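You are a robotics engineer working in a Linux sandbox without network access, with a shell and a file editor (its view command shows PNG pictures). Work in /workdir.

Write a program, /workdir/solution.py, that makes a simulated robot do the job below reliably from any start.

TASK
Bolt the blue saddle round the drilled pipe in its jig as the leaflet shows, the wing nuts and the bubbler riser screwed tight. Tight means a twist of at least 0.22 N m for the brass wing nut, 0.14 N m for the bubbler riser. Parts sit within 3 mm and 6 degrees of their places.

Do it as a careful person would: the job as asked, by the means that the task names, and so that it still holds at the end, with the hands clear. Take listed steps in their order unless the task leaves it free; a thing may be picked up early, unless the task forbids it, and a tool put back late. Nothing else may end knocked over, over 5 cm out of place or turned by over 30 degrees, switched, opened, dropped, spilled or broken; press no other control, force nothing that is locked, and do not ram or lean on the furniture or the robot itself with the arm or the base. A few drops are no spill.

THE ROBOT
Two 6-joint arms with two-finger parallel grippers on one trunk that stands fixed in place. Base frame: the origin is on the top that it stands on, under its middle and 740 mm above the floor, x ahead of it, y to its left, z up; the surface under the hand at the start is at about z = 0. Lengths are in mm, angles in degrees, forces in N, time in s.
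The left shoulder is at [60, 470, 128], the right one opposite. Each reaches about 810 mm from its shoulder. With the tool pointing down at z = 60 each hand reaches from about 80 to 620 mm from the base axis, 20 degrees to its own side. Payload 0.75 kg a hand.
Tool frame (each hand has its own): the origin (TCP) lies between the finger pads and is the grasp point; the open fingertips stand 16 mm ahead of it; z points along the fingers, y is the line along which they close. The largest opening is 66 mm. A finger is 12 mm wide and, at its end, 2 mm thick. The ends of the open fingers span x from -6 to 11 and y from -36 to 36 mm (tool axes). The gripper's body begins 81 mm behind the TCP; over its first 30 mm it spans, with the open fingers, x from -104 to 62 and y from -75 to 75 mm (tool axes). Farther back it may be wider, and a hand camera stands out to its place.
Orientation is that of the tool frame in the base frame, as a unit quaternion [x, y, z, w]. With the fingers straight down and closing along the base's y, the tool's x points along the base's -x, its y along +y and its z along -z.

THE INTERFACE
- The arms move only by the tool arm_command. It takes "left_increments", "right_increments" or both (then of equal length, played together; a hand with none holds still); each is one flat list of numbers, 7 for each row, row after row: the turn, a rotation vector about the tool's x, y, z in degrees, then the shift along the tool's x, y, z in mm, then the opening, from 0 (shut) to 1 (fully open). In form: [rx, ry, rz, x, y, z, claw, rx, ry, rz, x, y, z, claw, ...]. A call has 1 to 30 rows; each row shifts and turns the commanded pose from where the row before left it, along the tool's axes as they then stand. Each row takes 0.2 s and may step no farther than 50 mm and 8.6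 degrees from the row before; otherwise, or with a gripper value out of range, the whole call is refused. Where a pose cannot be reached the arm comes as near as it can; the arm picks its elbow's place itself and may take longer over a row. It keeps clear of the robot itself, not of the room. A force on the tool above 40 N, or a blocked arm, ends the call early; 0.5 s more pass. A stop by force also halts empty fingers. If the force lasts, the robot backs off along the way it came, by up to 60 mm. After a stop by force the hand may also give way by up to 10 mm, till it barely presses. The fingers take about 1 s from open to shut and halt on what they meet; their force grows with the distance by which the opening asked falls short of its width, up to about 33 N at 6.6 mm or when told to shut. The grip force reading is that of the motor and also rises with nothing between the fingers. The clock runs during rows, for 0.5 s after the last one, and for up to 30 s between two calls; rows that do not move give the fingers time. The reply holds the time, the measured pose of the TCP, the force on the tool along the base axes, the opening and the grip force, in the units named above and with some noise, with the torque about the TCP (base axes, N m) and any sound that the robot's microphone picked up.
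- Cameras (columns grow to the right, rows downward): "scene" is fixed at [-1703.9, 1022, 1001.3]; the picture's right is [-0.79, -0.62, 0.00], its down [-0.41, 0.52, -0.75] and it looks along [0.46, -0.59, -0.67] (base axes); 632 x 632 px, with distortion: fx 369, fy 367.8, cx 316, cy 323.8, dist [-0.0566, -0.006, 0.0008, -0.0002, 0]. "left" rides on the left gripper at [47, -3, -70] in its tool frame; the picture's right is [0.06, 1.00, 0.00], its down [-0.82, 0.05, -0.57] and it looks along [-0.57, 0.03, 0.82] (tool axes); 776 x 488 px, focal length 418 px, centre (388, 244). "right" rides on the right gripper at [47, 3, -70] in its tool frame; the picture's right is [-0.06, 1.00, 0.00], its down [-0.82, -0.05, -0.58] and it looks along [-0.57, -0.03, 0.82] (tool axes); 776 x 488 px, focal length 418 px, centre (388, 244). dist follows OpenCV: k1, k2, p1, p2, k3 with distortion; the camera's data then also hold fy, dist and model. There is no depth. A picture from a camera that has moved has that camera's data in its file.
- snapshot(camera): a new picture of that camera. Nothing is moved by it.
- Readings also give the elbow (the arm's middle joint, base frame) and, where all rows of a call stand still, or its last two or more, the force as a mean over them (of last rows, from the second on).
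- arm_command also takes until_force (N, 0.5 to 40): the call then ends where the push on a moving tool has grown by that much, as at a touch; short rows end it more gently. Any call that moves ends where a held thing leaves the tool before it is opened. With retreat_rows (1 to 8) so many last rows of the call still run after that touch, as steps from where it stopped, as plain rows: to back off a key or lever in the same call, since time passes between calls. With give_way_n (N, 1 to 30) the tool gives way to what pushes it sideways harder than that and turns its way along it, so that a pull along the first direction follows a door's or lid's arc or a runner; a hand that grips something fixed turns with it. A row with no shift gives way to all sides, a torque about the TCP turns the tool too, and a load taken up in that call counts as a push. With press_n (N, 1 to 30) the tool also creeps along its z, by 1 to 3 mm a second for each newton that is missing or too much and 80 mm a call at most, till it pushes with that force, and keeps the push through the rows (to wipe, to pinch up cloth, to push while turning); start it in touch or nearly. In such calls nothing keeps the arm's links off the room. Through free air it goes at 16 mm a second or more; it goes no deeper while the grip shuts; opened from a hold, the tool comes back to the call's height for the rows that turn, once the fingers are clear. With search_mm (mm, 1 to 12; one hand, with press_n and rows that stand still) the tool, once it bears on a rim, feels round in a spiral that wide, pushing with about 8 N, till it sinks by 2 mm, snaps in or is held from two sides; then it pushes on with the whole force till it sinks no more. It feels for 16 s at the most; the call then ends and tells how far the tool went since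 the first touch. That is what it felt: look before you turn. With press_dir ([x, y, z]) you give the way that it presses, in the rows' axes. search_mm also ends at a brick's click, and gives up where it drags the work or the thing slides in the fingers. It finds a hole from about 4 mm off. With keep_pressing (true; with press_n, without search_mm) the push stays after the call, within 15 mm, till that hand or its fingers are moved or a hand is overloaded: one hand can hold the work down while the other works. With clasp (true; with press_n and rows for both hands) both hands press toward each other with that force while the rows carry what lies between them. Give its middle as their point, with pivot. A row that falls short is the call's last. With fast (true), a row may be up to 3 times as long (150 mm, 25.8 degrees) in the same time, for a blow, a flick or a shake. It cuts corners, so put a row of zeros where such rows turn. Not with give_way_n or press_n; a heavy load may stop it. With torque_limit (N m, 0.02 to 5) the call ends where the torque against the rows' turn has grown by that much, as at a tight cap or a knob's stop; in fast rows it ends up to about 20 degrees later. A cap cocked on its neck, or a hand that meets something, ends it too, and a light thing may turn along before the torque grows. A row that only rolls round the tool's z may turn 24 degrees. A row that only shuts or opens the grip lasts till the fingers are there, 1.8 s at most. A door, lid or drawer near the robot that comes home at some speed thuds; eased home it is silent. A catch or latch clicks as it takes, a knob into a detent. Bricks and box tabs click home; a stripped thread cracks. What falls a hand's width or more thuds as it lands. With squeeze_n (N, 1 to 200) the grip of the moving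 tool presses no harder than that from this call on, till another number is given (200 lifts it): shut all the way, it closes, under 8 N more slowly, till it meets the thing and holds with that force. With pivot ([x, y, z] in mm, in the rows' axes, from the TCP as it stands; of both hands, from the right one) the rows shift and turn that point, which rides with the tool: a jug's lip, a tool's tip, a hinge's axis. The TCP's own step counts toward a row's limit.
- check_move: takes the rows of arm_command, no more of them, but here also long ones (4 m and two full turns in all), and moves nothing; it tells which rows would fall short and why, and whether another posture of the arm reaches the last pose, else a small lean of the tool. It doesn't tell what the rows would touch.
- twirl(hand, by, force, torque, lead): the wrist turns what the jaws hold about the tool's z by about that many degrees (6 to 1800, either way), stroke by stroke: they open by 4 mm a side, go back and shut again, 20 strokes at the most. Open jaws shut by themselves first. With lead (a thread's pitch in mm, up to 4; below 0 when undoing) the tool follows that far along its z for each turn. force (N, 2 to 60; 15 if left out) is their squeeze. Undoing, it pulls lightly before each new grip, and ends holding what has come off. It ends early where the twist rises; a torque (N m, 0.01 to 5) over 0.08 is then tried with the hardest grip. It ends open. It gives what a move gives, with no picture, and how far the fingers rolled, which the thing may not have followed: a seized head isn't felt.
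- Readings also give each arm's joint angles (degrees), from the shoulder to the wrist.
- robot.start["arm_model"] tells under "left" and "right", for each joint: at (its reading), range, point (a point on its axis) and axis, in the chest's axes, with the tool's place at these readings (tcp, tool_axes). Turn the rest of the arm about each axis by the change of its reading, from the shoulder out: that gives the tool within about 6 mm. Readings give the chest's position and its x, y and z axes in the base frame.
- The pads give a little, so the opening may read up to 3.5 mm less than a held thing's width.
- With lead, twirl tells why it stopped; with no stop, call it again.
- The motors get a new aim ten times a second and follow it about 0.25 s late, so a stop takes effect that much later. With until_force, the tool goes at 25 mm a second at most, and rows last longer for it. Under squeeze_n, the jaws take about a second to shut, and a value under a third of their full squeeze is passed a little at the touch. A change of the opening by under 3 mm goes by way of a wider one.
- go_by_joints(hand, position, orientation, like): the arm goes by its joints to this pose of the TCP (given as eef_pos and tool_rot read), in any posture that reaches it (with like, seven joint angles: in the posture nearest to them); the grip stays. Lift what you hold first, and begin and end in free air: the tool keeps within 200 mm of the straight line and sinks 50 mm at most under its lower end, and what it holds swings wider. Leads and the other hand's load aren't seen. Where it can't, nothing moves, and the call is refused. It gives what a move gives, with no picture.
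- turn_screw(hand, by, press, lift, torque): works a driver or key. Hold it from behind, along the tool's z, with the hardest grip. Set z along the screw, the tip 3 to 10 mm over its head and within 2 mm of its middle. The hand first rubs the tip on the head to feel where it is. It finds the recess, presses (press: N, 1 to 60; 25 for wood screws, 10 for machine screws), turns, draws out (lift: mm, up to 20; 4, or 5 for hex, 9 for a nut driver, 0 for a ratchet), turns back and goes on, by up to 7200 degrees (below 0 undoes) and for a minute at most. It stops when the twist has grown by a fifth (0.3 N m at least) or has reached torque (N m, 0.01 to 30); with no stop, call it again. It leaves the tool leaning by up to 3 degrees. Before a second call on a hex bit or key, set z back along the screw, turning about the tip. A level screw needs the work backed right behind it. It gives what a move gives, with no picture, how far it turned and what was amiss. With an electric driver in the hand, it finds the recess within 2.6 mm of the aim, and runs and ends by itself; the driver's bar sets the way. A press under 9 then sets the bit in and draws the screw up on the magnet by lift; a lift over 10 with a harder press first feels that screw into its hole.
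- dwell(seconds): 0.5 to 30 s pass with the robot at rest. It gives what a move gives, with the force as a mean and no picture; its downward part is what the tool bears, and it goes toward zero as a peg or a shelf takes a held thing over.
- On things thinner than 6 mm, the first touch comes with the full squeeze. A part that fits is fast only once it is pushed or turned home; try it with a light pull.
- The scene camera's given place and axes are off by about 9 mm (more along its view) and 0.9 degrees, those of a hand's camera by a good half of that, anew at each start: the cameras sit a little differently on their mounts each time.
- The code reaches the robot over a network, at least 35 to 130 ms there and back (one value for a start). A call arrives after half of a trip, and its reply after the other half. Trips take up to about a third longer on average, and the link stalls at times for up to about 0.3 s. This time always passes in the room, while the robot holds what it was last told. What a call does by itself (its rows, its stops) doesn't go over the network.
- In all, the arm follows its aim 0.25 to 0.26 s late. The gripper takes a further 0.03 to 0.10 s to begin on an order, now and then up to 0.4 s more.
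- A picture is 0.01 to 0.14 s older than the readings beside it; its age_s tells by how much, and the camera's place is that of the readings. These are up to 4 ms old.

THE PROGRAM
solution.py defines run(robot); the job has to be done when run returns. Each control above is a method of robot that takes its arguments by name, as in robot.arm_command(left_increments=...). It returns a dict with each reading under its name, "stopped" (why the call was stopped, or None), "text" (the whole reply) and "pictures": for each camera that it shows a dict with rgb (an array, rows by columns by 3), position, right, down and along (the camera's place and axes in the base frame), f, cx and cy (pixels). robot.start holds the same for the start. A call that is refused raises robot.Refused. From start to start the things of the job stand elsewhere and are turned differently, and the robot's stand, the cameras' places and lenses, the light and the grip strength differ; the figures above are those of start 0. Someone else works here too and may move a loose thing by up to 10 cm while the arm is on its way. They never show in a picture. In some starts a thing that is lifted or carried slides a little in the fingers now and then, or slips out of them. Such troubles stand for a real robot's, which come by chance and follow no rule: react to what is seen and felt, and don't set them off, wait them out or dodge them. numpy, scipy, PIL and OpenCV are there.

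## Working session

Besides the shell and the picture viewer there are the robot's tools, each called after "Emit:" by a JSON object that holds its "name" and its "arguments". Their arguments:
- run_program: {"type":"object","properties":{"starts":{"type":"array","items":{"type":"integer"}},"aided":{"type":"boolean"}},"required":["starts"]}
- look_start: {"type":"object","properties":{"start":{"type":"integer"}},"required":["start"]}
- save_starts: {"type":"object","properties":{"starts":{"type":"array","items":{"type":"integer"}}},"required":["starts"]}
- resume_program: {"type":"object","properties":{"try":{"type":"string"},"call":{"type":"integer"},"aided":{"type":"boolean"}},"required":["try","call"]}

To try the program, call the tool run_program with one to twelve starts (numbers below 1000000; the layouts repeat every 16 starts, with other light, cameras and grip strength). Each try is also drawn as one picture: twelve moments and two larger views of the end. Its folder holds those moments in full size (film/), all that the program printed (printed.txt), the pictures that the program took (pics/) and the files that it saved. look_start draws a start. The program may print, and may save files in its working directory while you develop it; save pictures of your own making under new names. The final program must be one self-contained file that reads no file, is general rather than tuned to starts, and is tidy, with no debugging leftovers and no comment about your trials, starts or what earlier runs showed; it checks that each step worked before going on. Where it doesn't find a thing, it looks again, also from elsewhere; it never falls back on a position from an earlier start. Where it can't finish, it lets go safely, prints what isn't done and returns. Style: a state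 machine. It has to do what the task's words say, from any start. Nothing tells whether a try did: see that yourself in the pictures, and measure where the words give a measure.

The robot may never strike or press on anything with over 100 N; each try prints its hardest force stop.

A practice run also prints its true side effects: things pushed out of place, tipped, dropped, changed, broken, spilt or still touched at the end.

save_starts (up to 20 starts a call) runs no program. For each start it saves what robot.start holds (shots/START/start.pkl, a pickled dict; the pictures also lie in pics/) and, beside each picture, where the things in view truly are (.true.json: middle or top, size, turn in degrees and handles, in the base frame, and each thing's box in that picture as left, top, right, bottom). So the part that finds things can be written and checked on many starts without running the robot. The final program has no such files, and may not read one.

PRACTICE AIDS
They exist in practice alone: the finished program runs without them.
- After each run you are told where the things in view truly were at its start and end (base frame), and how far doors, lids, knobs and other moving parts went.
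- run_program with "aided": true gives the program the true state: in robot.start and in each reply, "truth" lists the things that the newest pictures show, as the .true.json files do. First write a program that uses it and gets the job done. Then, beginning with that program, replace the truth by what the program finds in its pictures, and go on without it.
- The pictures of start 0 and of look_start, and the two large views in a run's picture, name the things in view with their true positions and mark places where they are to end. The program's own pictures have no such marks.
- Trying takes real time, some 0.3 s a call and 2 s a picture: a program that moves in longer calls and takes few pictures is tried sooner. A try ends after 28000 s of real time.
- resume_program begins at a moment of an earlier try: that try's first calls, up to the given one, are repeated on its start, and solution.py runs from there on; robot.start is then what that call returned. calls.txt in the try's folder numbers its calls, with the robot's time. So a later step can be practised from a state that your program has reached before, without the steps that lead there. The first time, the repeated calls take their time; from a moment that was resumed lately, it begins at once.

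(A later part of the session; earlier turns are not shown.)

```bash
cd /workdir; cat src/k_hand.py
```

```text
# ---------------------------------------------------------------- handling things

HOPS = [(0, 0), (0, 0), (0.8, 0), (-0.8, 0), (0, 0.8), (0, -0.8), (1.4, 0), (-1.4, 0)]
WRIST_END, WRIST_FRICTION = 160.0, 0.1


class Gone(Trouble):
    """A part is not where it was thought to be."""

    def __init__(self, thing, reason):
        super().__init__(f"the {thing.kind.name} {reason}")
        self.thing = thing


class Hand:
    """The arm with its eye, what it knows of the bench, and what it holds."""

    def __init__(self, robot):
        self.robot, self.arm = robot, Arm(robot)
        self.calibration = Calibration(self.arm)
        self.jig = Thing(JIG, pose(300, -200))
        self.things = [Thing(TURRET, pose(*SHOULDER[:2])), Thing(MAST, pose())]
        self.load = self.grip = self.hold = None
        self.tried = []

    def others(self, thing=None):
        return [other for other in self.things if other is not thing and other is not self.load]

    def lose(self, thing, reason):
        self.things.remove(thing)
        return Gone(thing, reason)

    # ---- moving and looking

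    def confirm(self, went=True):
        """After a move: the arm was not stopped, and the load is still between the fingers."""
        if self.load:
            self.load.pose = self.arm.tool @ self.hold
            if self.arm.opening < max(0.5 * self.grip.width - 1.5, 0.8):
                load, self.load = self.load, None
                raise self.lose(load, "is not in the hand")
        if not went:
            raise Trouble("the arm was stopped")

    def travel(self, goal, claw=None):
        arm = self.arm
        solids = hand_solids(round(max(claw or 0, arm.opening))) + ([self.load.mesh.box.moved(self.hold)] if self.load else [])
        self.confirm(arm.follow(route(arm, Space(self.others()), goal, solids), claw, fast=True))
        arm.resync(arm.command)
        self.confirm()

    def move(self, *goals, **how):
        self.confirm(self.arm.move(*goals, **how))

    def look(self):
        """A picture; where it shows the jig, it also keeps the calibration fresh."""
        picture = self.arm.look()
        self.confirm()
        if norm(picture.camera[:2, 3] - self.jig.pose[:2, 3]) < 170:
            screens = [t.body(picture) for t in self.things if t.kind and norm(t.middle - self.jig.pose[:3, 3]) < 220]
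            self.calibration.see_jig(picture, screens)
            self.move_jig()
        return picture

    def look_at(self, point, distance, count):
        """Pictures of a point from several sides."""
        azimuth = np.degrees(np.arctan2(*(point[:2] - SHOULDER[:2])[::-1]))
        space, pictures = Space(self.others()), []
        for spin in (0, 70, -70, 140, -140, 35, -35):
            tools = [pose(*point, rz=azimuth) @ pose(ry=-pitch) @ viewpoint((0, 0, 0), distance, spin)
                     for pitch in range(-10, 41, 10)]
            tool, cost = cheapest(tools, lambda t: awkwardness(self.arm, t, t), lambda t: space.crowding(t, FULL_OPENING))
            if len(pictures) < count and cost < 15 and self.arm.allows(tool):
                with suppress(Barred):
                    self.travel(tool, FULL_OPENING)
                    pictures.append(self.look())
        return pictures

    def move_jig(self):
        """What is fitted goes with the jig."""
        self.jig.pose = self.calibration.jig
        for thing in self.things:
            if thing.seat is not None:
                thing.pose = self.jig.pose @ thing.seat

    # ---- taking and leaving

    def pick(self, thing, grip):
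        """Take a thing up. Where there is room, the fingers come wide open, so that it is well seen."""
        arm, space, pictures = self.arm, Space(self.others(thing)), []
        self.tried.append(thing.pose @ grip.tool)
        roomy = all(space.crowding(thing.pose @ grip.tool @ pose(z=-back), claw) < 8 for back, claw in ((35, 66), (16, 55)))
        self.travel(thing.pose @ grip.tool @ pose(z=-HOVER), FULL_OPENING if roomy else grip.opening)
        for back, claw in ((16, max(grip.opening, 45 * roomy)), (2, grip.opening)):
            pictures.append(self.look())
            lean = 1 if lean_of(thing.pose) < 1.5 else 4
            seen = refine(pictures, thing, (3, 3, 1, lean, lean, 8), self.others(thing), (8, 6, 4, 2.5, 1.5, 1, 1))
            print('  pick', back, roomy, round(seen.merit, 2), seen.last.round(2), gap(seen.pose, thing.pose))  #dbg
            if seen.merit < 0.35 or seen.last < 0.25:
                raise self.lose(thing, "is not where it was")
            thing.pose = seen.pose
            self.move(thing.pose @ grip.tool @ pose(z=-back), claw=claw, step=15)
        arm.line_up(grip.pad, apply(thing.pose, grip.point), 0, 0.9 if thing.kind.size < 30 else 1.5, 0.8, 8)
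        if space.gaps(pose(z=-2.4) @ thing.pose @ grip.tool, hand_solids(grip.width)[:2]).min() < 0.5:
            arm.sink(2, grip.pad)
        print('  settled', gap(arm.tool, thing.pose @ grip.tool))  #dbg
        arm.send([], 0, hold=2)
        print('  shut', arm.opening, arm.reply['right_finger_force'], gap(arm.tool, thing.pose @ grip.tool))  #dbg
        hold = inv(arm.tool) @ thing.pose @ grip.tool @ grip.hold
        overhung = self.jig.distance(thing.middle) < 5 and thing.middle[2] < POST_TOP - 5
        self.load, self.grip, self.hold = thing, grip, pose(y=-apply(hold, grip.point)[1]) @ hold
        self.confirm()
        self.move(arm.tool @ pose(z=-40) if overhung else pose(z=30) @ arm.tool, step=10)
        self.see_load(self.look(), (1.5, 0.3, 0.4, 1.5 + abs(grip.angles[3]) / 4, 3, 5))

    def see_load(self, picture, sigmas=(0.25, 0.2, 1.5, 1, 3, 3)):
        """Measure how the load sits between the fingers; it may have slid or swung."""
        kind, pad = self.load.kind, pose(*self.grip.pad)

        def fitted(hold, sigmas):
            return refine([picture], Thing(kind.mesh, picture.tool @ hold, kind), sigmas, (), (6, 4, 2.5, 1.5, 1, 1),
                          picture.tool @ pad)

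        seen, to_camera = fitted(self.hold, sigmas), inv(self.arm.mount)
        if seen.merit < 0.5:
            shifts = grid(about(9, 0.7), [0], about(9, 0.7)) @ to_camera[:3, :3].T
            ranking = []
            for angle in about(36, 6):
                swung = to_camera @ pad @ pose(ry=angle) @ inv(pad) @ self.hold
                ranking.append(Outline(picture, kind.mesh, swung, spacing=6).search([swung], shifts, 4))
            ranking.sort(key=lambda entry: -entry[1])
            other = max((fitted(self.arm.mount @ slid, (1.5, 0.3, 1.5, 1.5, 4, 5)) for slid, _ in ranking[:2]), key=lambda t: t.merit)
            print('  slid?', round(seen.merit, 2), round(other.merit, 2), gap(inv(picture.tool) @ other.pose, self.hold))  #dbg
            seen = other if other.merit > seen.merit + 0.08 else seen
        print('  load', round(seen.merit, 2), self.arm.opening, gap(inv(picture.tool) @ seen.pose, self.hold))  #dbg
        if seen.merit > 0.35:
            self.hold, self.load.pose = inv(picture.tool) @ seen.pose, seen.pose

    def let_go(self):
        """Open a little, draw back along the fingers, and open fully."""
        arm = self.arm
        self.load = None
        arm.send([], min(max(self.grip.width, arm.opening + 1) + 7, FULL_OPENING), hold=2)
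        self.move(arm.tool @ pose(z=-25), step=8)
        self.move(raised(arm, arm.tool, 25), claw=FULL_OPENING, step=10, hold=1)

    def set_down(self, spot):
        """Leave the load on a free spot of the table, as nearly upright as the grip allows."""
        def goal():
            place = choose_rest(self.arm, Space(self.others()), self.load.kind, spot, self.grip, self.hold)[0]
            if place is None:
                raise Trouble(f"the {self.load.kind.name} can't be set down as it is held")
            print('  rest', six(place), lean_of(place))  #dbg
            return place

        place, before = goal(), self.hold
        self.travel(pose(z=25) @ place @ inv(self.hold))
        self.see_load(self.look())
        if norm(gap(self.hold, before)) > 5:
            place = goal()
            self.travel(pose(z=25) @ place @ inv(self.hold))
        self.move(pose(z=4) @ place @ inv(self.hold), step=8)
        self.move(pose(z=-TOUCH) @ place @ inv(self.hold), step=2, learn=False)
        self.let_go()

    # ---- fitting a part

    def measure(self, step, pictures, place=None, loosen=1.0):
        """The step's part, fitted to the pictures. The outlet rocks, so it is not trusted to hide what lies on it."""
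        part = step.part
        place = part.pose if place is None else place
        screens = [t for t in self.things if t is not part and (t.kind is not OUTLETS or part.kind is BOLTS)]
        return refine(pictures, Thing(part.mesh, place, part.kind), loosen * step.play, screens,
                      (8, 6, 4, 2.5, 1.5, 1, 1), place @ pose(*part.kind.middle))

    def update(self, step, seen, least):
        """Take over a measurement of a fitted part if it is good enough, and tell whether it was."""
        print('  seated', step.kind.name, round(seen.merit, 2), round(seen.support, 2), gap(seen.pose, step.part.pose), six(inv(self.jig.pose) @ seen.pose), truth(step.kind.name.split()[-1]))  #dbg
        if seen.merit > least:
            step.part.pose, step.part.seat = seen.pose, inv(self.jig.pose) @ seen.pose
        return seen.merit > least

    def inspect(self, step, picture):
        """Measure how the step's part sits; unless the picture shows that all is well, look from other sides too."""
        if self.update(step, self.measure(step, [picture]), 0.45) and step.sits_well():
            return
        part = step.part
        pictures = [picture, *self.look_at(part.middle, 170, 2)]
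        place = turned_to_hole(pictures, part) if part.kind is PIPES else part.pose
        spins = range(0, 180, 15) if part.kind is NUTS else (0,)
        guesses = [pose(z=z) @ place @ pose(rz=spin) for z, spin in grid(np.linspace(0, step.entry - step.height, 4), spins)]
        if not self.update(step, max((self.measure(step, pictures, g, 3) for g in guesses), key=lambda t: t.merit), 0.3):
            step.part = None
            raise self.lose(part, "is not in its place")

    def choose_place(self, step, grip, hold, space):
        """The pose at which a part that is held so is best let go, its height over the seat, and the cost."""
        for extra in range(4):
            release = max(step.release, 0) + extra if extra else step.release
            seat = pose(z=max(release, 0)) @ self.jig.pose @ step.aim()
            goals = step.kind.twins(seat)
            if step.pitch:
                goals = [tool @ hold for tool in helix(self.arm, seat, hold, np.arange(-WRIST_END, 0, 15), 0)]
            goal, cost = choose_goal(self.arm, space, goals, grip, hold,
                                     lambda goal: bool(step.pitch) * (self.arm.joints(goal @ inv(hold))[5] + WRIST_END) / 30)
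            if goal is not None:
                break
        return goal, release, cost + 0.4 * extra

    def choose_seat(self, step):
        """The seat in the jig's frame, turned as suits the load, and the height at which the fingers must let go."""
        goal, release, _ = self.choose_place(step, self.grip, self.hold, Space(self.others()))
        if goal is None:
            raise Trouble(f"the {step.kind.name} can't be fitted as it is held")
        return pose(z=-max(release, 0)) @ inv(self.jig.pose) @ goal, release

    def over(self, seat, height):
        """The tool pose with the load at a height over a seat."""
        return pose(z=height) @ self.jig.pose @ seat @ inv(self.hold)

    def height_over(self, seat):
        return (self.arm.tool @ self.hold)[2, 3] - seat[2, 3]

    def insert(self, step):
        """Bring the load over its seat and feel it in, trying a little to each side where it sticks."""
        seat, release = self.choose_seat(step)
        self.travel(self.over(seat, step.entry + 30))
        picture = self.look()
        self.see_load(picture)
        if step.base:
            self.update(step.base, self.measure(step.base, [picture]), 0.45)
        seat, release = self.choose_seat(step)
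        if norm(gap(self.over(seat, 0), self.arm.tool)[3:]) > 12:
            self.travel(self.over(seat, step.entry + 30))
        gates = list(step.gates)
        for attempt, hop in enumerate(HOPS):
            ease = min(0.35 * attempt, 1.1) if step.pitch else 0
            while gates and self.pass_gate(seat, *gates[0], hop, release + ease):
                gates, hop = gates[1:], (0, 0)
            if not gates:
                if self.start_thread(step, self.load.pose) if step.pitch else self.lower_home(step, seat, release):
                    return
                gates, (seat, release) = list(step.gates), self.choose_seat(step)
        raise Trouble(f"the {step.kind.name} does not go in")

    def pass_gate(self, seat, entry, base, hop, release):
        """Centre the load just over a gate and lower it. Tells whether it went through."""
        arm = self.arm
        self.move(self.over(seat, entry + 5), step=8)
        self.see_load(self.look())
        self.move(self.over(seat, entry + 2.5), step=8)
        point, shift = self.hold[:3, 3], np.clip(base.mouth() - seat[:2, 3], -1.2, 1.2) if base else 0
        arm.line_up(point, apply(self.jig.pose, seat[:3, 3] + [*np.add(shift, hop), entry]), 2, 0.4)
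        self.confirm()
        print('  gate', entry, hop, shift, 'jig', self.calibration.support, gap(arm.tool @ self.hold, self.jig.pose @ seat))  #dbg
        for depth in (3.5, 4.5):
            self.confirm(arm.sink(self.height_over(seat) - max(entry - depth, release), point))
            print('      at', gap(arm.tool @ self.hold, self.jig.pose @ seat), arm.reply['right_wrist_force'])  #dbg
            if self.height_over(seat) < max(entry - 2.5, release + 1.2):
                return True
        return False

    def lower_home(self, step, seat, release):
        """Lower the load the rest of the way. Tells whether it got there."""
        for level in np.arange(release + 4, self.height_over(seat) - 3, 6)[::-1]:
            self.move(self.over(seat, level), step=2, learn=False)
            print('      at', gap(self.arm.tool @ self.hold, self.jig.pose @ seat), self.arm.reply['right_wrist_force'])  #dbg
            if self.height_over(seat) > level + 5:
                return False
        for _ in range(2):
            if self.height_over(seat) > max(release, 0) + 1.2:
                self.confirm(self.arm.sink(self.height_over(seat) - release, self.hold[:3, 3]))
                print('      at', gap(self.arm.tool @ self.hold, self.jig.pose @ seat), self.arm.reply['right_wrist_force'])  #dbg
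        self.see_load(self.look())
        return self.height_over(seat) < max(release, 0) + 3 and lean_of(self.load.pose) < 8 + 2 * step.play[3]

    def true_pipe(self, step, covered):
        """If the pipe has rolled, or is too far along to be covered, put it right by its end. Tells whether it had to."""
        arm, pipe, space = self.arm, step.part, Space(self.others(step.part))
        axes = self.jig.pose @ step.seat
        grips = [Grip(Handle((x, 0, 0), 2 * PIPE_RADIUS, (4,)), 4, yaw) for x in (-57, 57) for yaw in ALONG]
        grip = cheapest(grips, lambda g: arm.strain(axes @ g.tool) + space.crowding(axes @ g.tool, g.opening))[0]
        if not grip:
            raise Trouble("the pipe's ends can't be reached")
        tool = axes @ grip.tool
        self.travel(viewpoint(apply(axes, grip.point), 150, yaw_of(tool @ DOWN)), FULL_OPENING)
        picture = self.look()
        seen = refine([picture], Thing(PIPE, axes, PIPES), (1, 1, 0.5, 0.01, 0.5, 0.5), self.others(pipe), centre=axes)
        roll, along = roll_by_print(picture, seen.pose) or 0.0, pipe.seat[1, 3]
        shift = 0.0 if covered or abs(along) < 1.5 else -along
        print('  roll', roll, along, round(seen.merit, 2), truth('pipe'))  #dbg
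        if abs(roll) < 4 and not shift:
            return False
        self.travel(tool @ pose(z=-HOVER))
        self.move(tool, claw=grip.opening, step=12)
        arm.send([], 0, hold=2)
        before = inv(axes) @ arm.tool
        self.move(axes @ pose(shift, rx=-roll) @ before, swing=2, learn=False)
        along += (inv(axes) @ arm.tool @ inv(before))[0, 3]
        print('  along', along)  #dbg
        self.grip = grip
        self.let_go()
        pipe.seat = pose(y=along, rz=yaw_of(pipe.seat) - yaw_of(step.seat)) @ step.seat
        return True

    # ---- threads

    def drive(self, step, axis, hold, height, end, torque, fast=False):
        """Turn a part inward, until the wrist stands at end or the torque is met. Tells whether it went all the way."""
        start = self.arm.q[5]
        wrists = steps_to(start, end, 24 if fast else 8.2)
        poses = helix(self.arm, axis, hold, wrists, height - step.pitch * (wrists - start) / 360)
        went = self.arm.follow(poses, learn=False, torque_limit=torque, fast=fast)
        print('    drive', went, round(height, 1), round(self.arm.q[5], 1), self.arm.reply['right_wrist_torque'], self.arm.reply['right_wrist_force'], gap(self.arm.tool @ hold, axis)[:3], self.arm.opening, truth(step.kind.name))  #dbg
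        self.confirm(went or "torque" in str(self.arm.reply["stopped"]))
        return went

    def start_thread(self, step, place):
        """Grip the part anew as it stands on its thread, press it on and give it a turn. If it binds, turn it back."""
        arm, axis = self.arm, self.jig.pose @ step.aim()
        self.grip = Grip(step.handle, step.handle.depths[0])
        self.hold, before = self.grip.hold, arm.q[5]
        wrist = arm.joints(frame(axis[:3, 3], pose(rz=yaw_of(place))) @ self.grip.tool)[5]
        wrist = before + wrap(wrist - before, step.kind.period or 1)
        arm.send([], self.grip.width + 5, hold=1)
        self.move(helix(arm, axis, self.hold, [wrist], step.release)[0], step=3, swing=4)
        self.confirm(arm.send([], 0, hold=1))
        print('    regrip', arm.opening, gap(arm.tool @ self.hold, axis), truth(step.kind.name))  #dbg
        if self.drive(step, axis, self.hold, step.release - 3.5, WRIST_END, 0.15):
            return True
        wrists = steps_to(arm.q[5], -WRIST_END - 5, 16)
        self.confirm(arm.follow(helix(arm, axis, self.hold, wrists, np.linspace(0, 2, len(wrists)) + step.release),
                                learn=False, fast=True))
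        return False

    def twist_home(self, step, axis, hold, height):
        """Turn on by small steps until the wrist bears well over the twist that is asked, or more than that twist
        for so long that the fingers must be slipping. Tells whether it did."""
        arm, twists = self.arm, []
        for wrist in np.arange(arm.q[5] + 4, WRIST_END + 10, 4):
            self.confirm(arm.follow(helix(arm, axis, hold, [wrist], height), hold=2, learn=False))
            twists.append(arm.reply["right_wrist_torque"][2] - WRIST_FRICTION)
            print('    twist', round(wrist, 1), round(arm.q[5], 1), arm.reply['right_wrist_torque'], arm.opening, arm.reply['right_finger_force'])  #dbg
            if twists[-1] > 1.5 * step.twist + 0.04 or len(twists) >= 12 and np.mean(twists[-12:]) > step.twist:
                return True
        return False

    def wind_nut(self, step):
        """Push a wing nut round by some half turns, with the fingers as a fork between its wings.
        Tells how far it turned and whether its twist was met."""
        arm, nut = self.arm, step.part
        fork, gap_width, play, lift, end = inv(pose(z=14.5) @ DOWN @ pose(-3, 0, -FINGERTIP)), 16, 43, 13, 125

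        def over(wrists, heights):
            return helix(arm, self.jig.pose @ step.aim(), fork, wrists, heights)

        def between_wings():
            return wrap(arm.joints(pose(*nut.pose[:3, 3], rz=yaw_of(nut.pose)) @ inv(fork))[5] + 75, 180) - 75

        expected = step.height
        self.travel(over([between_wings()], expected + 24)[0], 34)
        self.inspect(step, self.look())
        height, start = step.height, between_wings()
        self.move(over([start], height + lift + 2)[0], claw=gap_width, hold=1)
        if height > max(expected + 2, step.release - 1.5):
            self.start_thread(step, nut.pose)
            nut.seat = inv(self.jig.pose) @ arm.tool @ self.hold
            self.let_go()
            raise Trouble("the wing nut had not taken its thread")
        way_in, turned = [], 0
        for _ in range(int(np.clip(round(2 * height / step.pitch), 2, 5))):
            self.confirm(arm.follow(way_in + over(start, height + np.array([5, 0])), learn=False, fast=True))
            if (arm.tool @ fork)[2, 3] > step.seat[2, 3] + height + 5:
                raise Trouble("the fingers did not get between the wings")
            axis = self.jig.pose @ step.aim()
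            firm = (not self.drive(step, axis, fork, height, end, step.twist, fast=height > 2)
                    and self.twist_home(step, axis, fork, height - 0.5))
            wrist, astray = arm.q[5], norm(gap(arm.tool @ fork, axis)[:2]) > 3.5
            turned += wrist - play - start
            height -= step.pitch * (wrist - play - start) / 360
            nut.seat = inv(self.jig.pose) @ over([wrist - play], height)[0] @ fork
            self.move_jig()
            way_out = over(wrist - np.array([20, 30, 35, 35]), height + np.array([0, 7, lift, lift]))
            if wrist < end - 5 or firm or astray:
                arm.follow(way_out[:1], gap_width + 3, learn=False)
                break
            start = wrist - play - 180
            way_in = way_out + over([*steps_to(wrist - 35, start, 24), start], height + lift)
        self.confirm(arm.follow(way_out + [pose(z=12) @ way_out[-1]], learn=False, fast=True))
        return turned, firm

    def wind_riser(self, step):
        """Screw the riser in by its head, gripping it anew for each turn.
        Tells how far the hand turned until the twist rose, and whether the twist was met."""
        arm, grip = self.arm, Grip(step.handle, step.handle.depths[0])
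        hold = grip.hold

        def over(wrists, heights):
            return helix(arm, self.jig.pose @ step.aim(), hold, wrists, heights)

        self.travel(over([-WRIST_END], step.height + HOVER)[0], FULL_OPENING)
        self.inspect(step, self.look())
        height, turned = step.height, 0
        self.move(over([-WRIST_END], height)[0], claw=grip.opening, step=12)
        for _ in range(int(np.clip(round(height / step.pitch) + 2, 2, 4))):
            arm.send([], 0, hold=1)
            axis = self.jig.pose @ step.aim()
            free = self.drive(step, axis, hold, height - 1, WRIST_END, step.twist, fast=height > 6)
            turned += arm.q[5] + WRIST_END
            height -= step.pitch * (arm.q[5] + WRIST_END) / 360
            firm = not free and self.twist_home(step, axis, hold, height - 1)
            step.part.seat[2, 3] = step.seat[2, 3] + height
            arm.send([], grip.opening, hold=1)
            if firm:
                break
            self.confirm(arm.follow(over(steps_to(arm.q[5], -WRIST_END, 24), height), learn=False, fast=True))
        self.move_jig()
        self.move(pose(z=HOVER) @ arm.tool, step=12)
        arm.resync()
        return turned, firm
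```

```bash
cd /workdir; cat src/i_find.py src/j_room.py
```

```text
# ---------------------------------------------------------------- finding things in pictures

def hiders(picture, thing, others):
    """Those of the other things that may stand between the camera and this one."""
    eye, sight = picture.camera[:3, 3], thing.middle - picture.camera[:3, 3]
    line = eye + np.linspace(0, 1, 30)[:, None] * sight
    return [other.body(picture) for other in others if other.distance(line).min() < thing.kind.size]


def best_views(pictures, thing, others, count):
    """The pictures that show most of a thing."""
    points = apply(thing.pose, thing.mesh.cloud[::max(1, len(thing.mesh.cloud) // 40)])
    worth = []
    for picture in pictures:
        seen = apply(picture.view, points)
        shown = picture.shows(picture.project(seen)) & (seen[:, 2] > 20)
        shown[shown] = ~hidden(seen[shown], hiders(picture, thing, others))
        worth.append((shown.mean() > 0.4) * shown.mean() ** 2 / norm(seen.mean(0)))
    return [pictures[i] for i in np.argsort(worth)[::-1][:count] if worth[i] > 0]


def hue_share(pictures, thing, others=()):
    """The share of a thing's visible surface that has its hues."""
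    shares = []
    for picture in pictures:
        mask = picture.silhouette([thing.body(picture)]) & ~picture.blind
        pixels = np.argwhere(cv2.erode(mask.astype(np.uint8), np.ones((3, 3))))[:, ::-1]
        shares += [picture.likeness(thing.kind.hues.values(), pixels).mean()] if len(pixels) else []
    return float(np.mean(shares)) if shares else 0.0


def refine(pictures, thing, sigmas, others=(), reaches=(4, 2.5, 1.5, 1.0, 1.0), centre=None):
    """The thing fitted to the pictures. The sigmas tell how far it may be off along and about the axes of centre."""
    centre = pose(*thing.middle) if centre is None else centre
    screens = [(p, *body, False) for p in pictures for body in hiders(p, thing, others)]

    def placed(x):
        return centre @ pose(*x) @ inv(centre) @ thing.pose

    fit = Fit(lambda x: [(p, thing.mesh, p.view @ placed(x), True) for p in pictures] + screens,
              np.zeros(6), np.zeros(6), precision(sigmas), reaches, spacing=3.0 if thing.kind.size < 30 else 6.0)
    support = sum(fit.support[i] * fit.seen[i] for i in fit.seen) / (sum(fit.seen.values()) + 15)
    fitted = Thing(thing.mesh, placed(fit.x), thing.kind)
    fitted.support, fitted.share = support, hue_share(pictures, fitted)
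    fitted.last = np.float64(fit.support.get(len(pictures) - 1, 0))
    fitted.merit = support * min(1.0, 0.3 + 1.5 * fitted.share)
    return fitted


def identify(pictures, kind, point, span, attitudes, others=()):
    """The likeliest pose of a thing whose middle lies within span of a point of the table, or None."""
    views = best_views(pictures, Thing(kind.mesh, pose(*point) @ attitudes[0], kind), others, 3)
    if not views:
        return None
    scale = min(norm(apply(p.view, [*point, 10])) for p in views) / views[0].f
    spread = 4 if max(kind.size / 12, span / 8) > 2 * scale else 2
    shifts = grid(*[about(span, 0.8 * spread * scale)] * 2, [0])

    def slid(start):
        outlines = [Outline(p, kind.mesh, p.view @ start, spacing=max(3, kind.size / scale / 9)) for p in views]
        merit = sum(o.weights.sum() * o.sweep(o.picture.view @ start, shifts @ o.picture.camera[:3, :3], spread)
                    for o in outlines) / (sum(o.weights.sum() for o in outlines) + 5)
        return merit.max(), pose(*shifts[merit.argmax()]) @ start

    def best(starts, count):
        """Fit from the likeliest few that differ."""
        places = []
        for _, place in sorted(map(slid, starts), key=lambda entry: -entry[0]):
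            if len(places) < count and not any(kind.alike(place, other) for other in places):
                places.append(place)
        leans = [0.5 if lean_of(place) < 1 else 5 for place in places]
        return [refine(views, Thing(kind.mesh, place, kind), (5, 5, 1.5, lean, lean, 10), others)
                for place, lean in zip(places, leans)]

    def merit(thing):
        return thing.merit * (1.05 if lean_of(thing.pose) < 3 else 1)

    fallen = kind.topples and len(attitudes) > len(kind.upright)
    thing = max(best([pose(*point) @ attitude for attitude in attitudes], 5 if fallen else 2), key=merit)
    if fallen and 0.35 < thing.merit < 0.75:
        spot = pose(*point, apply(thing.pose, kind.mesh.points)[:, 2].min())
        tips = [pose(rx=rx, ry=ry) for angle in (12, 26) for rx, ry, _ in circle(angle, 0, 8)]
        thing = max(thing, *best([spot @ kind.grounded(tip @ thing.pose) for tip in tips], 2), key=merit)
    return thing


def turned_to_hole(pictures, pipe):
    """The pipe's pose, rolled so that its hole is where the pictures show it, or else at the side that they don't show."""
    axes = pose(*pipe.pose[:3, 3], rz=np.degrees(np.arctan2(pipe.pose[1, 0], pipe.pose[0, 0])))
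    rolls, disc = about(180, 2), np.r_[circle(2, PIPE_RADIUS, 4), circle(4.2, PIPE_RADIUS - 0.5, 8)]
    places = [axes @ pose(x, rx=roll) for x, roll in grid(about(6, 2), rolls)]
    spots = np.array([apply(place, disc) for place in places])
    total, views = np.zeros(len(places)), np.zeros(len(places))
    for picture in pictures:
        pixels = [picture.project(apply(picture.view, spots + x * axes[:3, 0])) for x in (0, -15, 15)]
        hole, left, right = (picture.look_up(picture.smooth[..., 1], p).mean(1) + 10 for p in pixels)
        facing = (unit(picture.camera[:3, 3] - spots[:, 0]) * [place[:3, 2] for place in places]).sum(1)
        weight = np.all([picture.shows(p).all(1) for p in pixels], 0) * np.maximum(facing - 0.25, 0)
        total, views = total + weight * (1 - hole / np.minimum(left, right)), views + weight
    darkness = total / (views + 0.1)
    best = darkness.argmax() if darkness.max() > 0.25 else (views - 1e-3 * np.array([lean_of(p) for p in places])).argmin()
    print('  hole', darkness.max().round(2), six(inv(axes) @ places[best]))  #dbg
    return places[best]


def roll_by_print(picture, axes):
    """How far the pipe is rolled about the x of some level axes, told by the red print along it; None if none shows."""
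    angles, ends = about(80, 1), np.r_[-80:-46:0.5, 46:80:0.5]
    normals = np.c_[0 * angles, -np.sin(np.radians(angles)), np.cos(np.radians(angles))] @ axes[:3, :3].T
    spots = axes[:3, 3] + PIPE_RADIUS * normals[:, None] + ends[:, None] * axes[:3, 0]
    pixels = picture.project(apply(picture.view, spots))
    shown = picture.shows(pixels) & ((unit(picture.camera[:3, 3] - spots) * normals[:, None]).sum(-1) > 0.2)
    chroma = picture.look_up(picture.chroma, pixels).astype(float)
    shown &= chroma[..., 0] > chroma[..., 1] - 0.1
    if shown.sum() < 500:
        return None
    ink = shown * np.clip(chroma.sum(-1) - np.median(chroma[shown].sum(-1)) - 0.04, 0, 0.3)
    ink = ink.sum(1) / (shown.sum(1) + 10)
    near = np.abs(angles - angles[np.convolve(ink, np.ones(19), "same").argmax()]) < 14
    print('  ink', ink[near].mean().round(3), ink[~near].mean().round(3), shown[near].sum(1).min())  #dbg
    if ink[near].mean() < 0.008 + 3 * ink[~near].mean() or shown[near].sum(1).min() < 30:
        return None
    middle = np.average(angles[near], weights=ink[near])
    return middle - np.sign(middle) * PRINT_ANGLE


def blobs(pictures, kind, known, area, count):
    """Points of the table, within area (x0, x1, y0, y1), round which the pictures show a kind's hues."""
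    step = max(2.0, kind.radius / 10)
    xs, ys = np.arange(*area[:2], step), np.arange(*area[2:], step)
    points = grid(xs, ys)
    sums = np.zeros((len(kind.hues), 2, len(points)))
    for picture in pictures:
        taken = picture.silhouette([thing.body(picture) for thing in known], 3)
        for (total, views), (height, hue) in zip(sums, kind.hues.items()):
            seen = apply(picture.view, np.c_[points, np.full(len(points), height)])
            pixels = picture.project(seen)
            shown = np.flatnonzero(picture.shows(pixels) & (seen[:, 2] > 20) & ~picture.look_up(taken, pixels))
            weight = (300 / norm(seen[shown])) ** 2
            total[shown] += weight * picture.likeness([hue], pixels[shown])
            views[shown] += weight

    def share(layer, radius):
        total, views = (cv2.GaussianBlur(a.reshape(len(xs), -1), (0, 0), radius / 2 / step).ravel() for a in layer)
        return total / (views + 0.25)

    merit = np.max([share(layer, kind.radius) - share(layer, 3 * kind.radius) for layer in sums], 0)
    for thing in known:
        if thing.mesh is LEAFLET:
            merit[thing.distance(np.c_[points, np.ones(len(points))]) < 14] = 0
    found = []
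    while len(found) < count and merit.max() > 0.02:
        found.append(points[merit.argmax()])
        merit[norm(points - found[-1]) < min(1.8 * kind.radius, 60)] = 0
    return found


def square(point, span):
    return point[0] - span, point[0] + span, point[1] - span, point[1] + span


def search(pictures, kind, known, area, count=1, fallen=False, least=0.45):
    """Up to count things of a kind in an area, the likeliest first."""
    boards = [thing for thing in known if thing.mesh in BOARDS and (fallen or thing.mesh is RACK and kind.size < 20)]
    known = [thing for thing in known if thing not in boards]
    ridges = [apply(board.pose, (0, y, 0))[:2] for board in boards if board.mesh is RACK and kind is WASHERS for y in RIDGES]
    points = [point for point in ridges if area[0] < point[0] < area[1] and area[2] < point[1] < area[3]
              and all(thing.distance([*point, 17]) > 5 for thing in known)]
    points += blobs(pictures, kind, known, area, 14 if not fallen else 10 if kind.size < 30 else 4)
    span = 9 if kind.size < 50 else 0.45 * kind.size
    found = []
    for point in points:
        attitudes = kind.upright
        if fallen:
            floor = max([BOARDS[board.mesh] for board in boards if board.distance([*point, 1]) < 0], default=0)
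            attitudes = attitudes + [pose(z=floor) @ attitude for attitude in kind.fallen + (attitudes if floor else [])]
        found = sorted(filter(None, [*found, identify(pictures, kind, point, span, attitudes, known)]), key=lambda t: -t.merit)
        found = [t for i, t in enumerate(found) if all(norm(t.middle - u.middle) > kind.size for u in found[:i])][:count]
        if len(found) == count and found[-1].merit > 0.7:
            break
    found = [thing for thing in found if thing.merit > least]
    for pipe in found if kind is PIPES else ():
        pipe.pose = turned_to_hole(pictures, pipe)
    return found


def mat_hue(pictures):
    """The hue of the bench's mat, which fills most of the pictures."""
    chroma = np.concatenate([picture.chroma[~picture.blind][::50] for picture in pictures], dtype=float)
    counts, xs, ys = np.histogram2d(*chroma.T, bins=about(0.8, 0.02))
    i, k = np.unravel_index(cv2.GaussianBlur(counts, (0, 0), 1.5).argmax(), counts.shape)
    return xs[i] + 0.01, ys[k] + 0.01, 0.07


def mat_share(pictures, points):
    """For each row of points, the share of the mat in what the pictures show there."""
    hue, total, views = mat_hue(pictures), 0, 1
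    for picture in pictures:
        seen = apply(picture.view, points)
        pixels = picture.project(seen)
        shown = picture.shows(pixels) & (seen[..., 2] > 20)
        total, views = total + (shown * picture.likeness([hue], pixels)).sum(-1), views + shown.sum(-1)
    return total / views


def spot_leaflet(pictures, near):
    """A leaflet that stands at the edge of the bench."""
    shifts, best = grid(about(130, 3), about(260, 8), [0]), (0, pose(*near))
    face = grid([5], about(200, 40), [0, 40, 80]) @ [[1, 0, 0], [0, 1, 0], [0.58, 0, 1]]
    covered = np.exp(-8 * mat_share(pictures, face + [*near, 0] + shifts[:, None]))
    for yaw in about(7.5, 1.5):
        start = pose(*near, rz=yaw)
        merit = covered * sum(Outline(p, LEAFLET, p.view @ start, spacing=25, whole=True).sweep(
            p.view @ start, shifts @ p.camera[:3, :3], 4) for p in pictures)
        best = max(best, (merit.max(), pose(*shifts[merit.argmax()]) @ start), key=lambda entry: entry[0])
    return Thing(LEAFLET, best[1], merit=best[0])


def free_spot(pictures, things):
    """A patch of bare mat, in easy reach, on which a part can be set down."""
    spots = np.array([radial(azimuth, radius, 0)[:3, 3] for azimuth, radius in grid(range(-25, 90, 4), range(240, 480, 20))])
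    room = np.min([thing.distance(spots + 4 * UP) for thing in things], 0)
    bare = mat_share(pictures, spots[:, None] + np.concatenate([circle(radius, 0, 12) for radius in (20, 45, 70)]))
    return spots[(np.minimum(room, 130) + 200 * bare - np.abs(norm(spots[:, :2] - SHOULDER[:2]) - 350) / 5).argmax()]
# ---------------------------------------------------------------- keeping clear of things

CRUISE, HOVER, TOUCH = 100.0, 50.0, 1.5


class Space:
    """The room that some things and the table leave free. The table may be touched."""

    def __init__(self, things):
        self.points = np.concatenate([apply(thing.pose, thing.mesh.cloud) for thing in things]).astype(np.float32).T.copy()

    def gaps(self, tool, solids):
        """For each solid that rides with the tool, its distance from the nearest thing or the table, 20 at most."""
        view, out = inv(tool).astype(np.float32), []
        points = view[:3, :3] @ self.points + view[:3, 3:]
        points = points.compress((np.abs(points[:2]) < 150).all(0), 1)
        for solid in solids:
            near = points.compress(((points > solid.bounds[0] - 20) & (points < solid.bounds[1] + 20)).all(0), 1)
            out.append(min((solid.planes[:, :3] @ near + solid.planes[:, 3:]).max(0).min(initial=20),
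                           (solid.rings @ tool[2, :3]).min() + tool[2, 3] + TOUCH))
        return np.array(out)

    def crowding(self, tool, opening):
        """A cost that grows as the hand nears things. The blades of the fingers may come closest."""
        gaps = self.gaps(tool, hand_solids(opening))
        blades, rest = gaps[:2].min(), gaps[2:].min()
        if blades < 0.3 or rest < 5:
            return np.inf
        return (max(4 - blades, 0) / 2) ** 2 + (max(18 - rest, 0) / 6) ** 2


def raised(arm, tool, height):
    """The pose lifted by height, and drawn in as far as the arm's reach then demands."""
    inward = unit(SHOULDER[:2] - tool[:2, 3])
    for drawn in np.arange(0, 200, 10) if height > 0 else ():
        lifted = pose(*drawn * inward, height) @ tool
        if arm.strain(lifted) < 4:
            return lifted
    return tool


def aside(arm, tool, azimuth):
    """The pose swung about the shoulder until it lies no farther toward the mast than an azimuth."""
    excess = arm.joints(tool)[0] - azimuth
    return pose(*SHOULDER, rz=-excess) @ pose(*-SHOULDER) @ tool if excess > 0 else tool


def route(arm, space, goal, solids):
    """The lowest way to a pose that passes well clear of all things. By the mast, the hand may have to turn aside."""
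    start = arm.tool
    corners = np.concatenate([solid.rings.reshape(-1, 3) for solid in solids])
    floor = CRUISE if norm(goal[:2, 3] - start[:2, 3]) > 60 else 0
    best = (-np.inf, None)
    for level, azimuth in grid(np.arange(floor, 290, 20), (180, 72)):
        first, last = (raised(arm, t, level - apply(t, corners)[:, 2].min()) for t in (start, goal))
        stops = first, aside(arm, first, azimuth), aside(arm, last, azimuth), last
        across = [t for a, b in zip(stops, stops[1:]) if a is not b for t in (*arm.arc(a, b, 42, 7.5), b)]
        least = min(space.gaps(t, solids).min() for t in [first, *across])
        if least > best[0] + 0.5:
            best = least, arm.path(start, first, 30, 7.5) + across + arm.path(last, goal, 25, 7.5)
        if least > 18:
            break
    if best[0] < 3:
        raise Barred("there is no free way")
    return best[1]


def helix(arm, axis, hold, wrists, heights):
    """Tool poses that keep a held part on an upright axis, for some angles of the wrist and heights of the part."""
    zero = arm.joints(axis @ inv(hold))[5]
    return [axis @ pose(z=z, rz=zero - wrist) @ inv(hold) for wrist, z in np.broadcast(wrists, heights)]


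# ---------------------------------------------------------------- choosing grips

def awkwardness(arm, tool, back):
    """How badly a pose suits the arm, and the pose from which it is approached."""
    lean = lean_of(tool @ DOWN)
    return arm.strain(tool) + 0.5 * arm.strain(back) + (lean / 22) ** 2 if lean < 65 else np.inf


def choose_grip(arm, space, thing, grips, leaving, tried):
    """The grip, if any, that best suits the place where a thing is and the cost of leaving it elsewhere.
    Poses of the hand that have been tried before are shunned."""
    itself = Space([thing])

    def reach(grip):
        tool = thing.pose @ grip.tool
        repeats = sum(norm(gap(tool, other)) < 20 for other in tried if norm(tool[:3, 3] - other[:3, 3]) < 12)
        return grip.cost + awkwardness(arm, tool, tool @ pose(z=-HOVER)) + 5 * repeats

    def room(grip):
        tool = thing.pose @ grip.tool
        return np.inf if itself.gaps(tool, hand_solids(grip.width + 3)).min() < 0.2 else space.crowding(tool, grip.opening)

    def way(grip):
        return sum(space.crowding(thing.pose @ grip.tool @ pose(z=-back), grip.opening) for back in (20, HOVER))

    def key(grip):
        yaw, tilt, roll, _ = grip.angles
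        return grip.handle, grip.pad[2], yaw % (thing.kind.period or 15), tilt, roll

    alike = {key(grip): grip for grip in grips}
    leave = cache(lambda k: leaving(alike[k]))
    grip, cost = cheapest(grips, reach, room, way, lambda grip: leave(key(grip)),
                          lambda grip: 0 if arm.allows(thing.pose @ grip.tool) else np.inf)
    print('  grip', thing.kind.name, round(cost, 1), grip and (grip.point, grip.pad, grip.angles))  #dbg
    return grip


def choose_goal(arm, space, goals, grip, hold, penalty=lambda goal: 0):
    """Of some poses for a held part, the one at which the hand best lets go, and its cost."""
    return cheapest(goals, penalty, lambda goal: awkwardness(arm, goal @ inv(hold), pose(z=HOVER) @ goal @ inv(hold)),
                    lambda goal: space.crowding(pose(z=0.5) @ goal @ inv(hold), grip.width + 6))


LEANS = np.array([pose(rx=roll) @ pose(ry=tilt) @ DOWN for roll, tilt in grid(about(48, 12), about(60, 6))])


def choose_rest(arm, space, kind, spot, grip, hold):
    """The pose at which to let go of a part on the table so that it settles most nearly upright, and its cost."""
    attitudes = LEANS @ hold
    ups = attitudes[:, 2, :3]
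    rests = kind.settled(ups)
    falls = angle_between(ups, rests)
    costs = angle_between(rests, UP) / 3 + (falls / 10) ** 2 + (angle_between(LEANS[:, :3, 2], -UP) / 22) ** 2
    corners = apply(inv(hold), np.concatenate([solid.rings.reshape(-1, 3) for solid in hand_solids(grip.width + 6)[2:]]))
    clear = (ups @ corners.T).min(1) > (ups @ kind.mesh.points.T).min(1) + 4
    sure = angle_between(kind.settled(unit(ups + 0.4 * (ups - rests))), rests) < 10
    penalties, goals = {}, []
    for i in sorted(np.flatnonzero(clear & sure), key=lambda i: costs[i])[:3]:
        place = kind.grounded(attitudes[i] @ pose(0, 0, 0, *unit(swing_to(rests[i], ups[i])) * min(falls[i], 3)))
        for yaw in range(0, 360, 45):
            goals.append(pose(*spot, rz=yaw) @ place)
            penalties[id(goals[-1])] = costs[i]
    return choose_goal(arm, space, goals, grip, hold, lambda goal: penalties[id(goal)])
```

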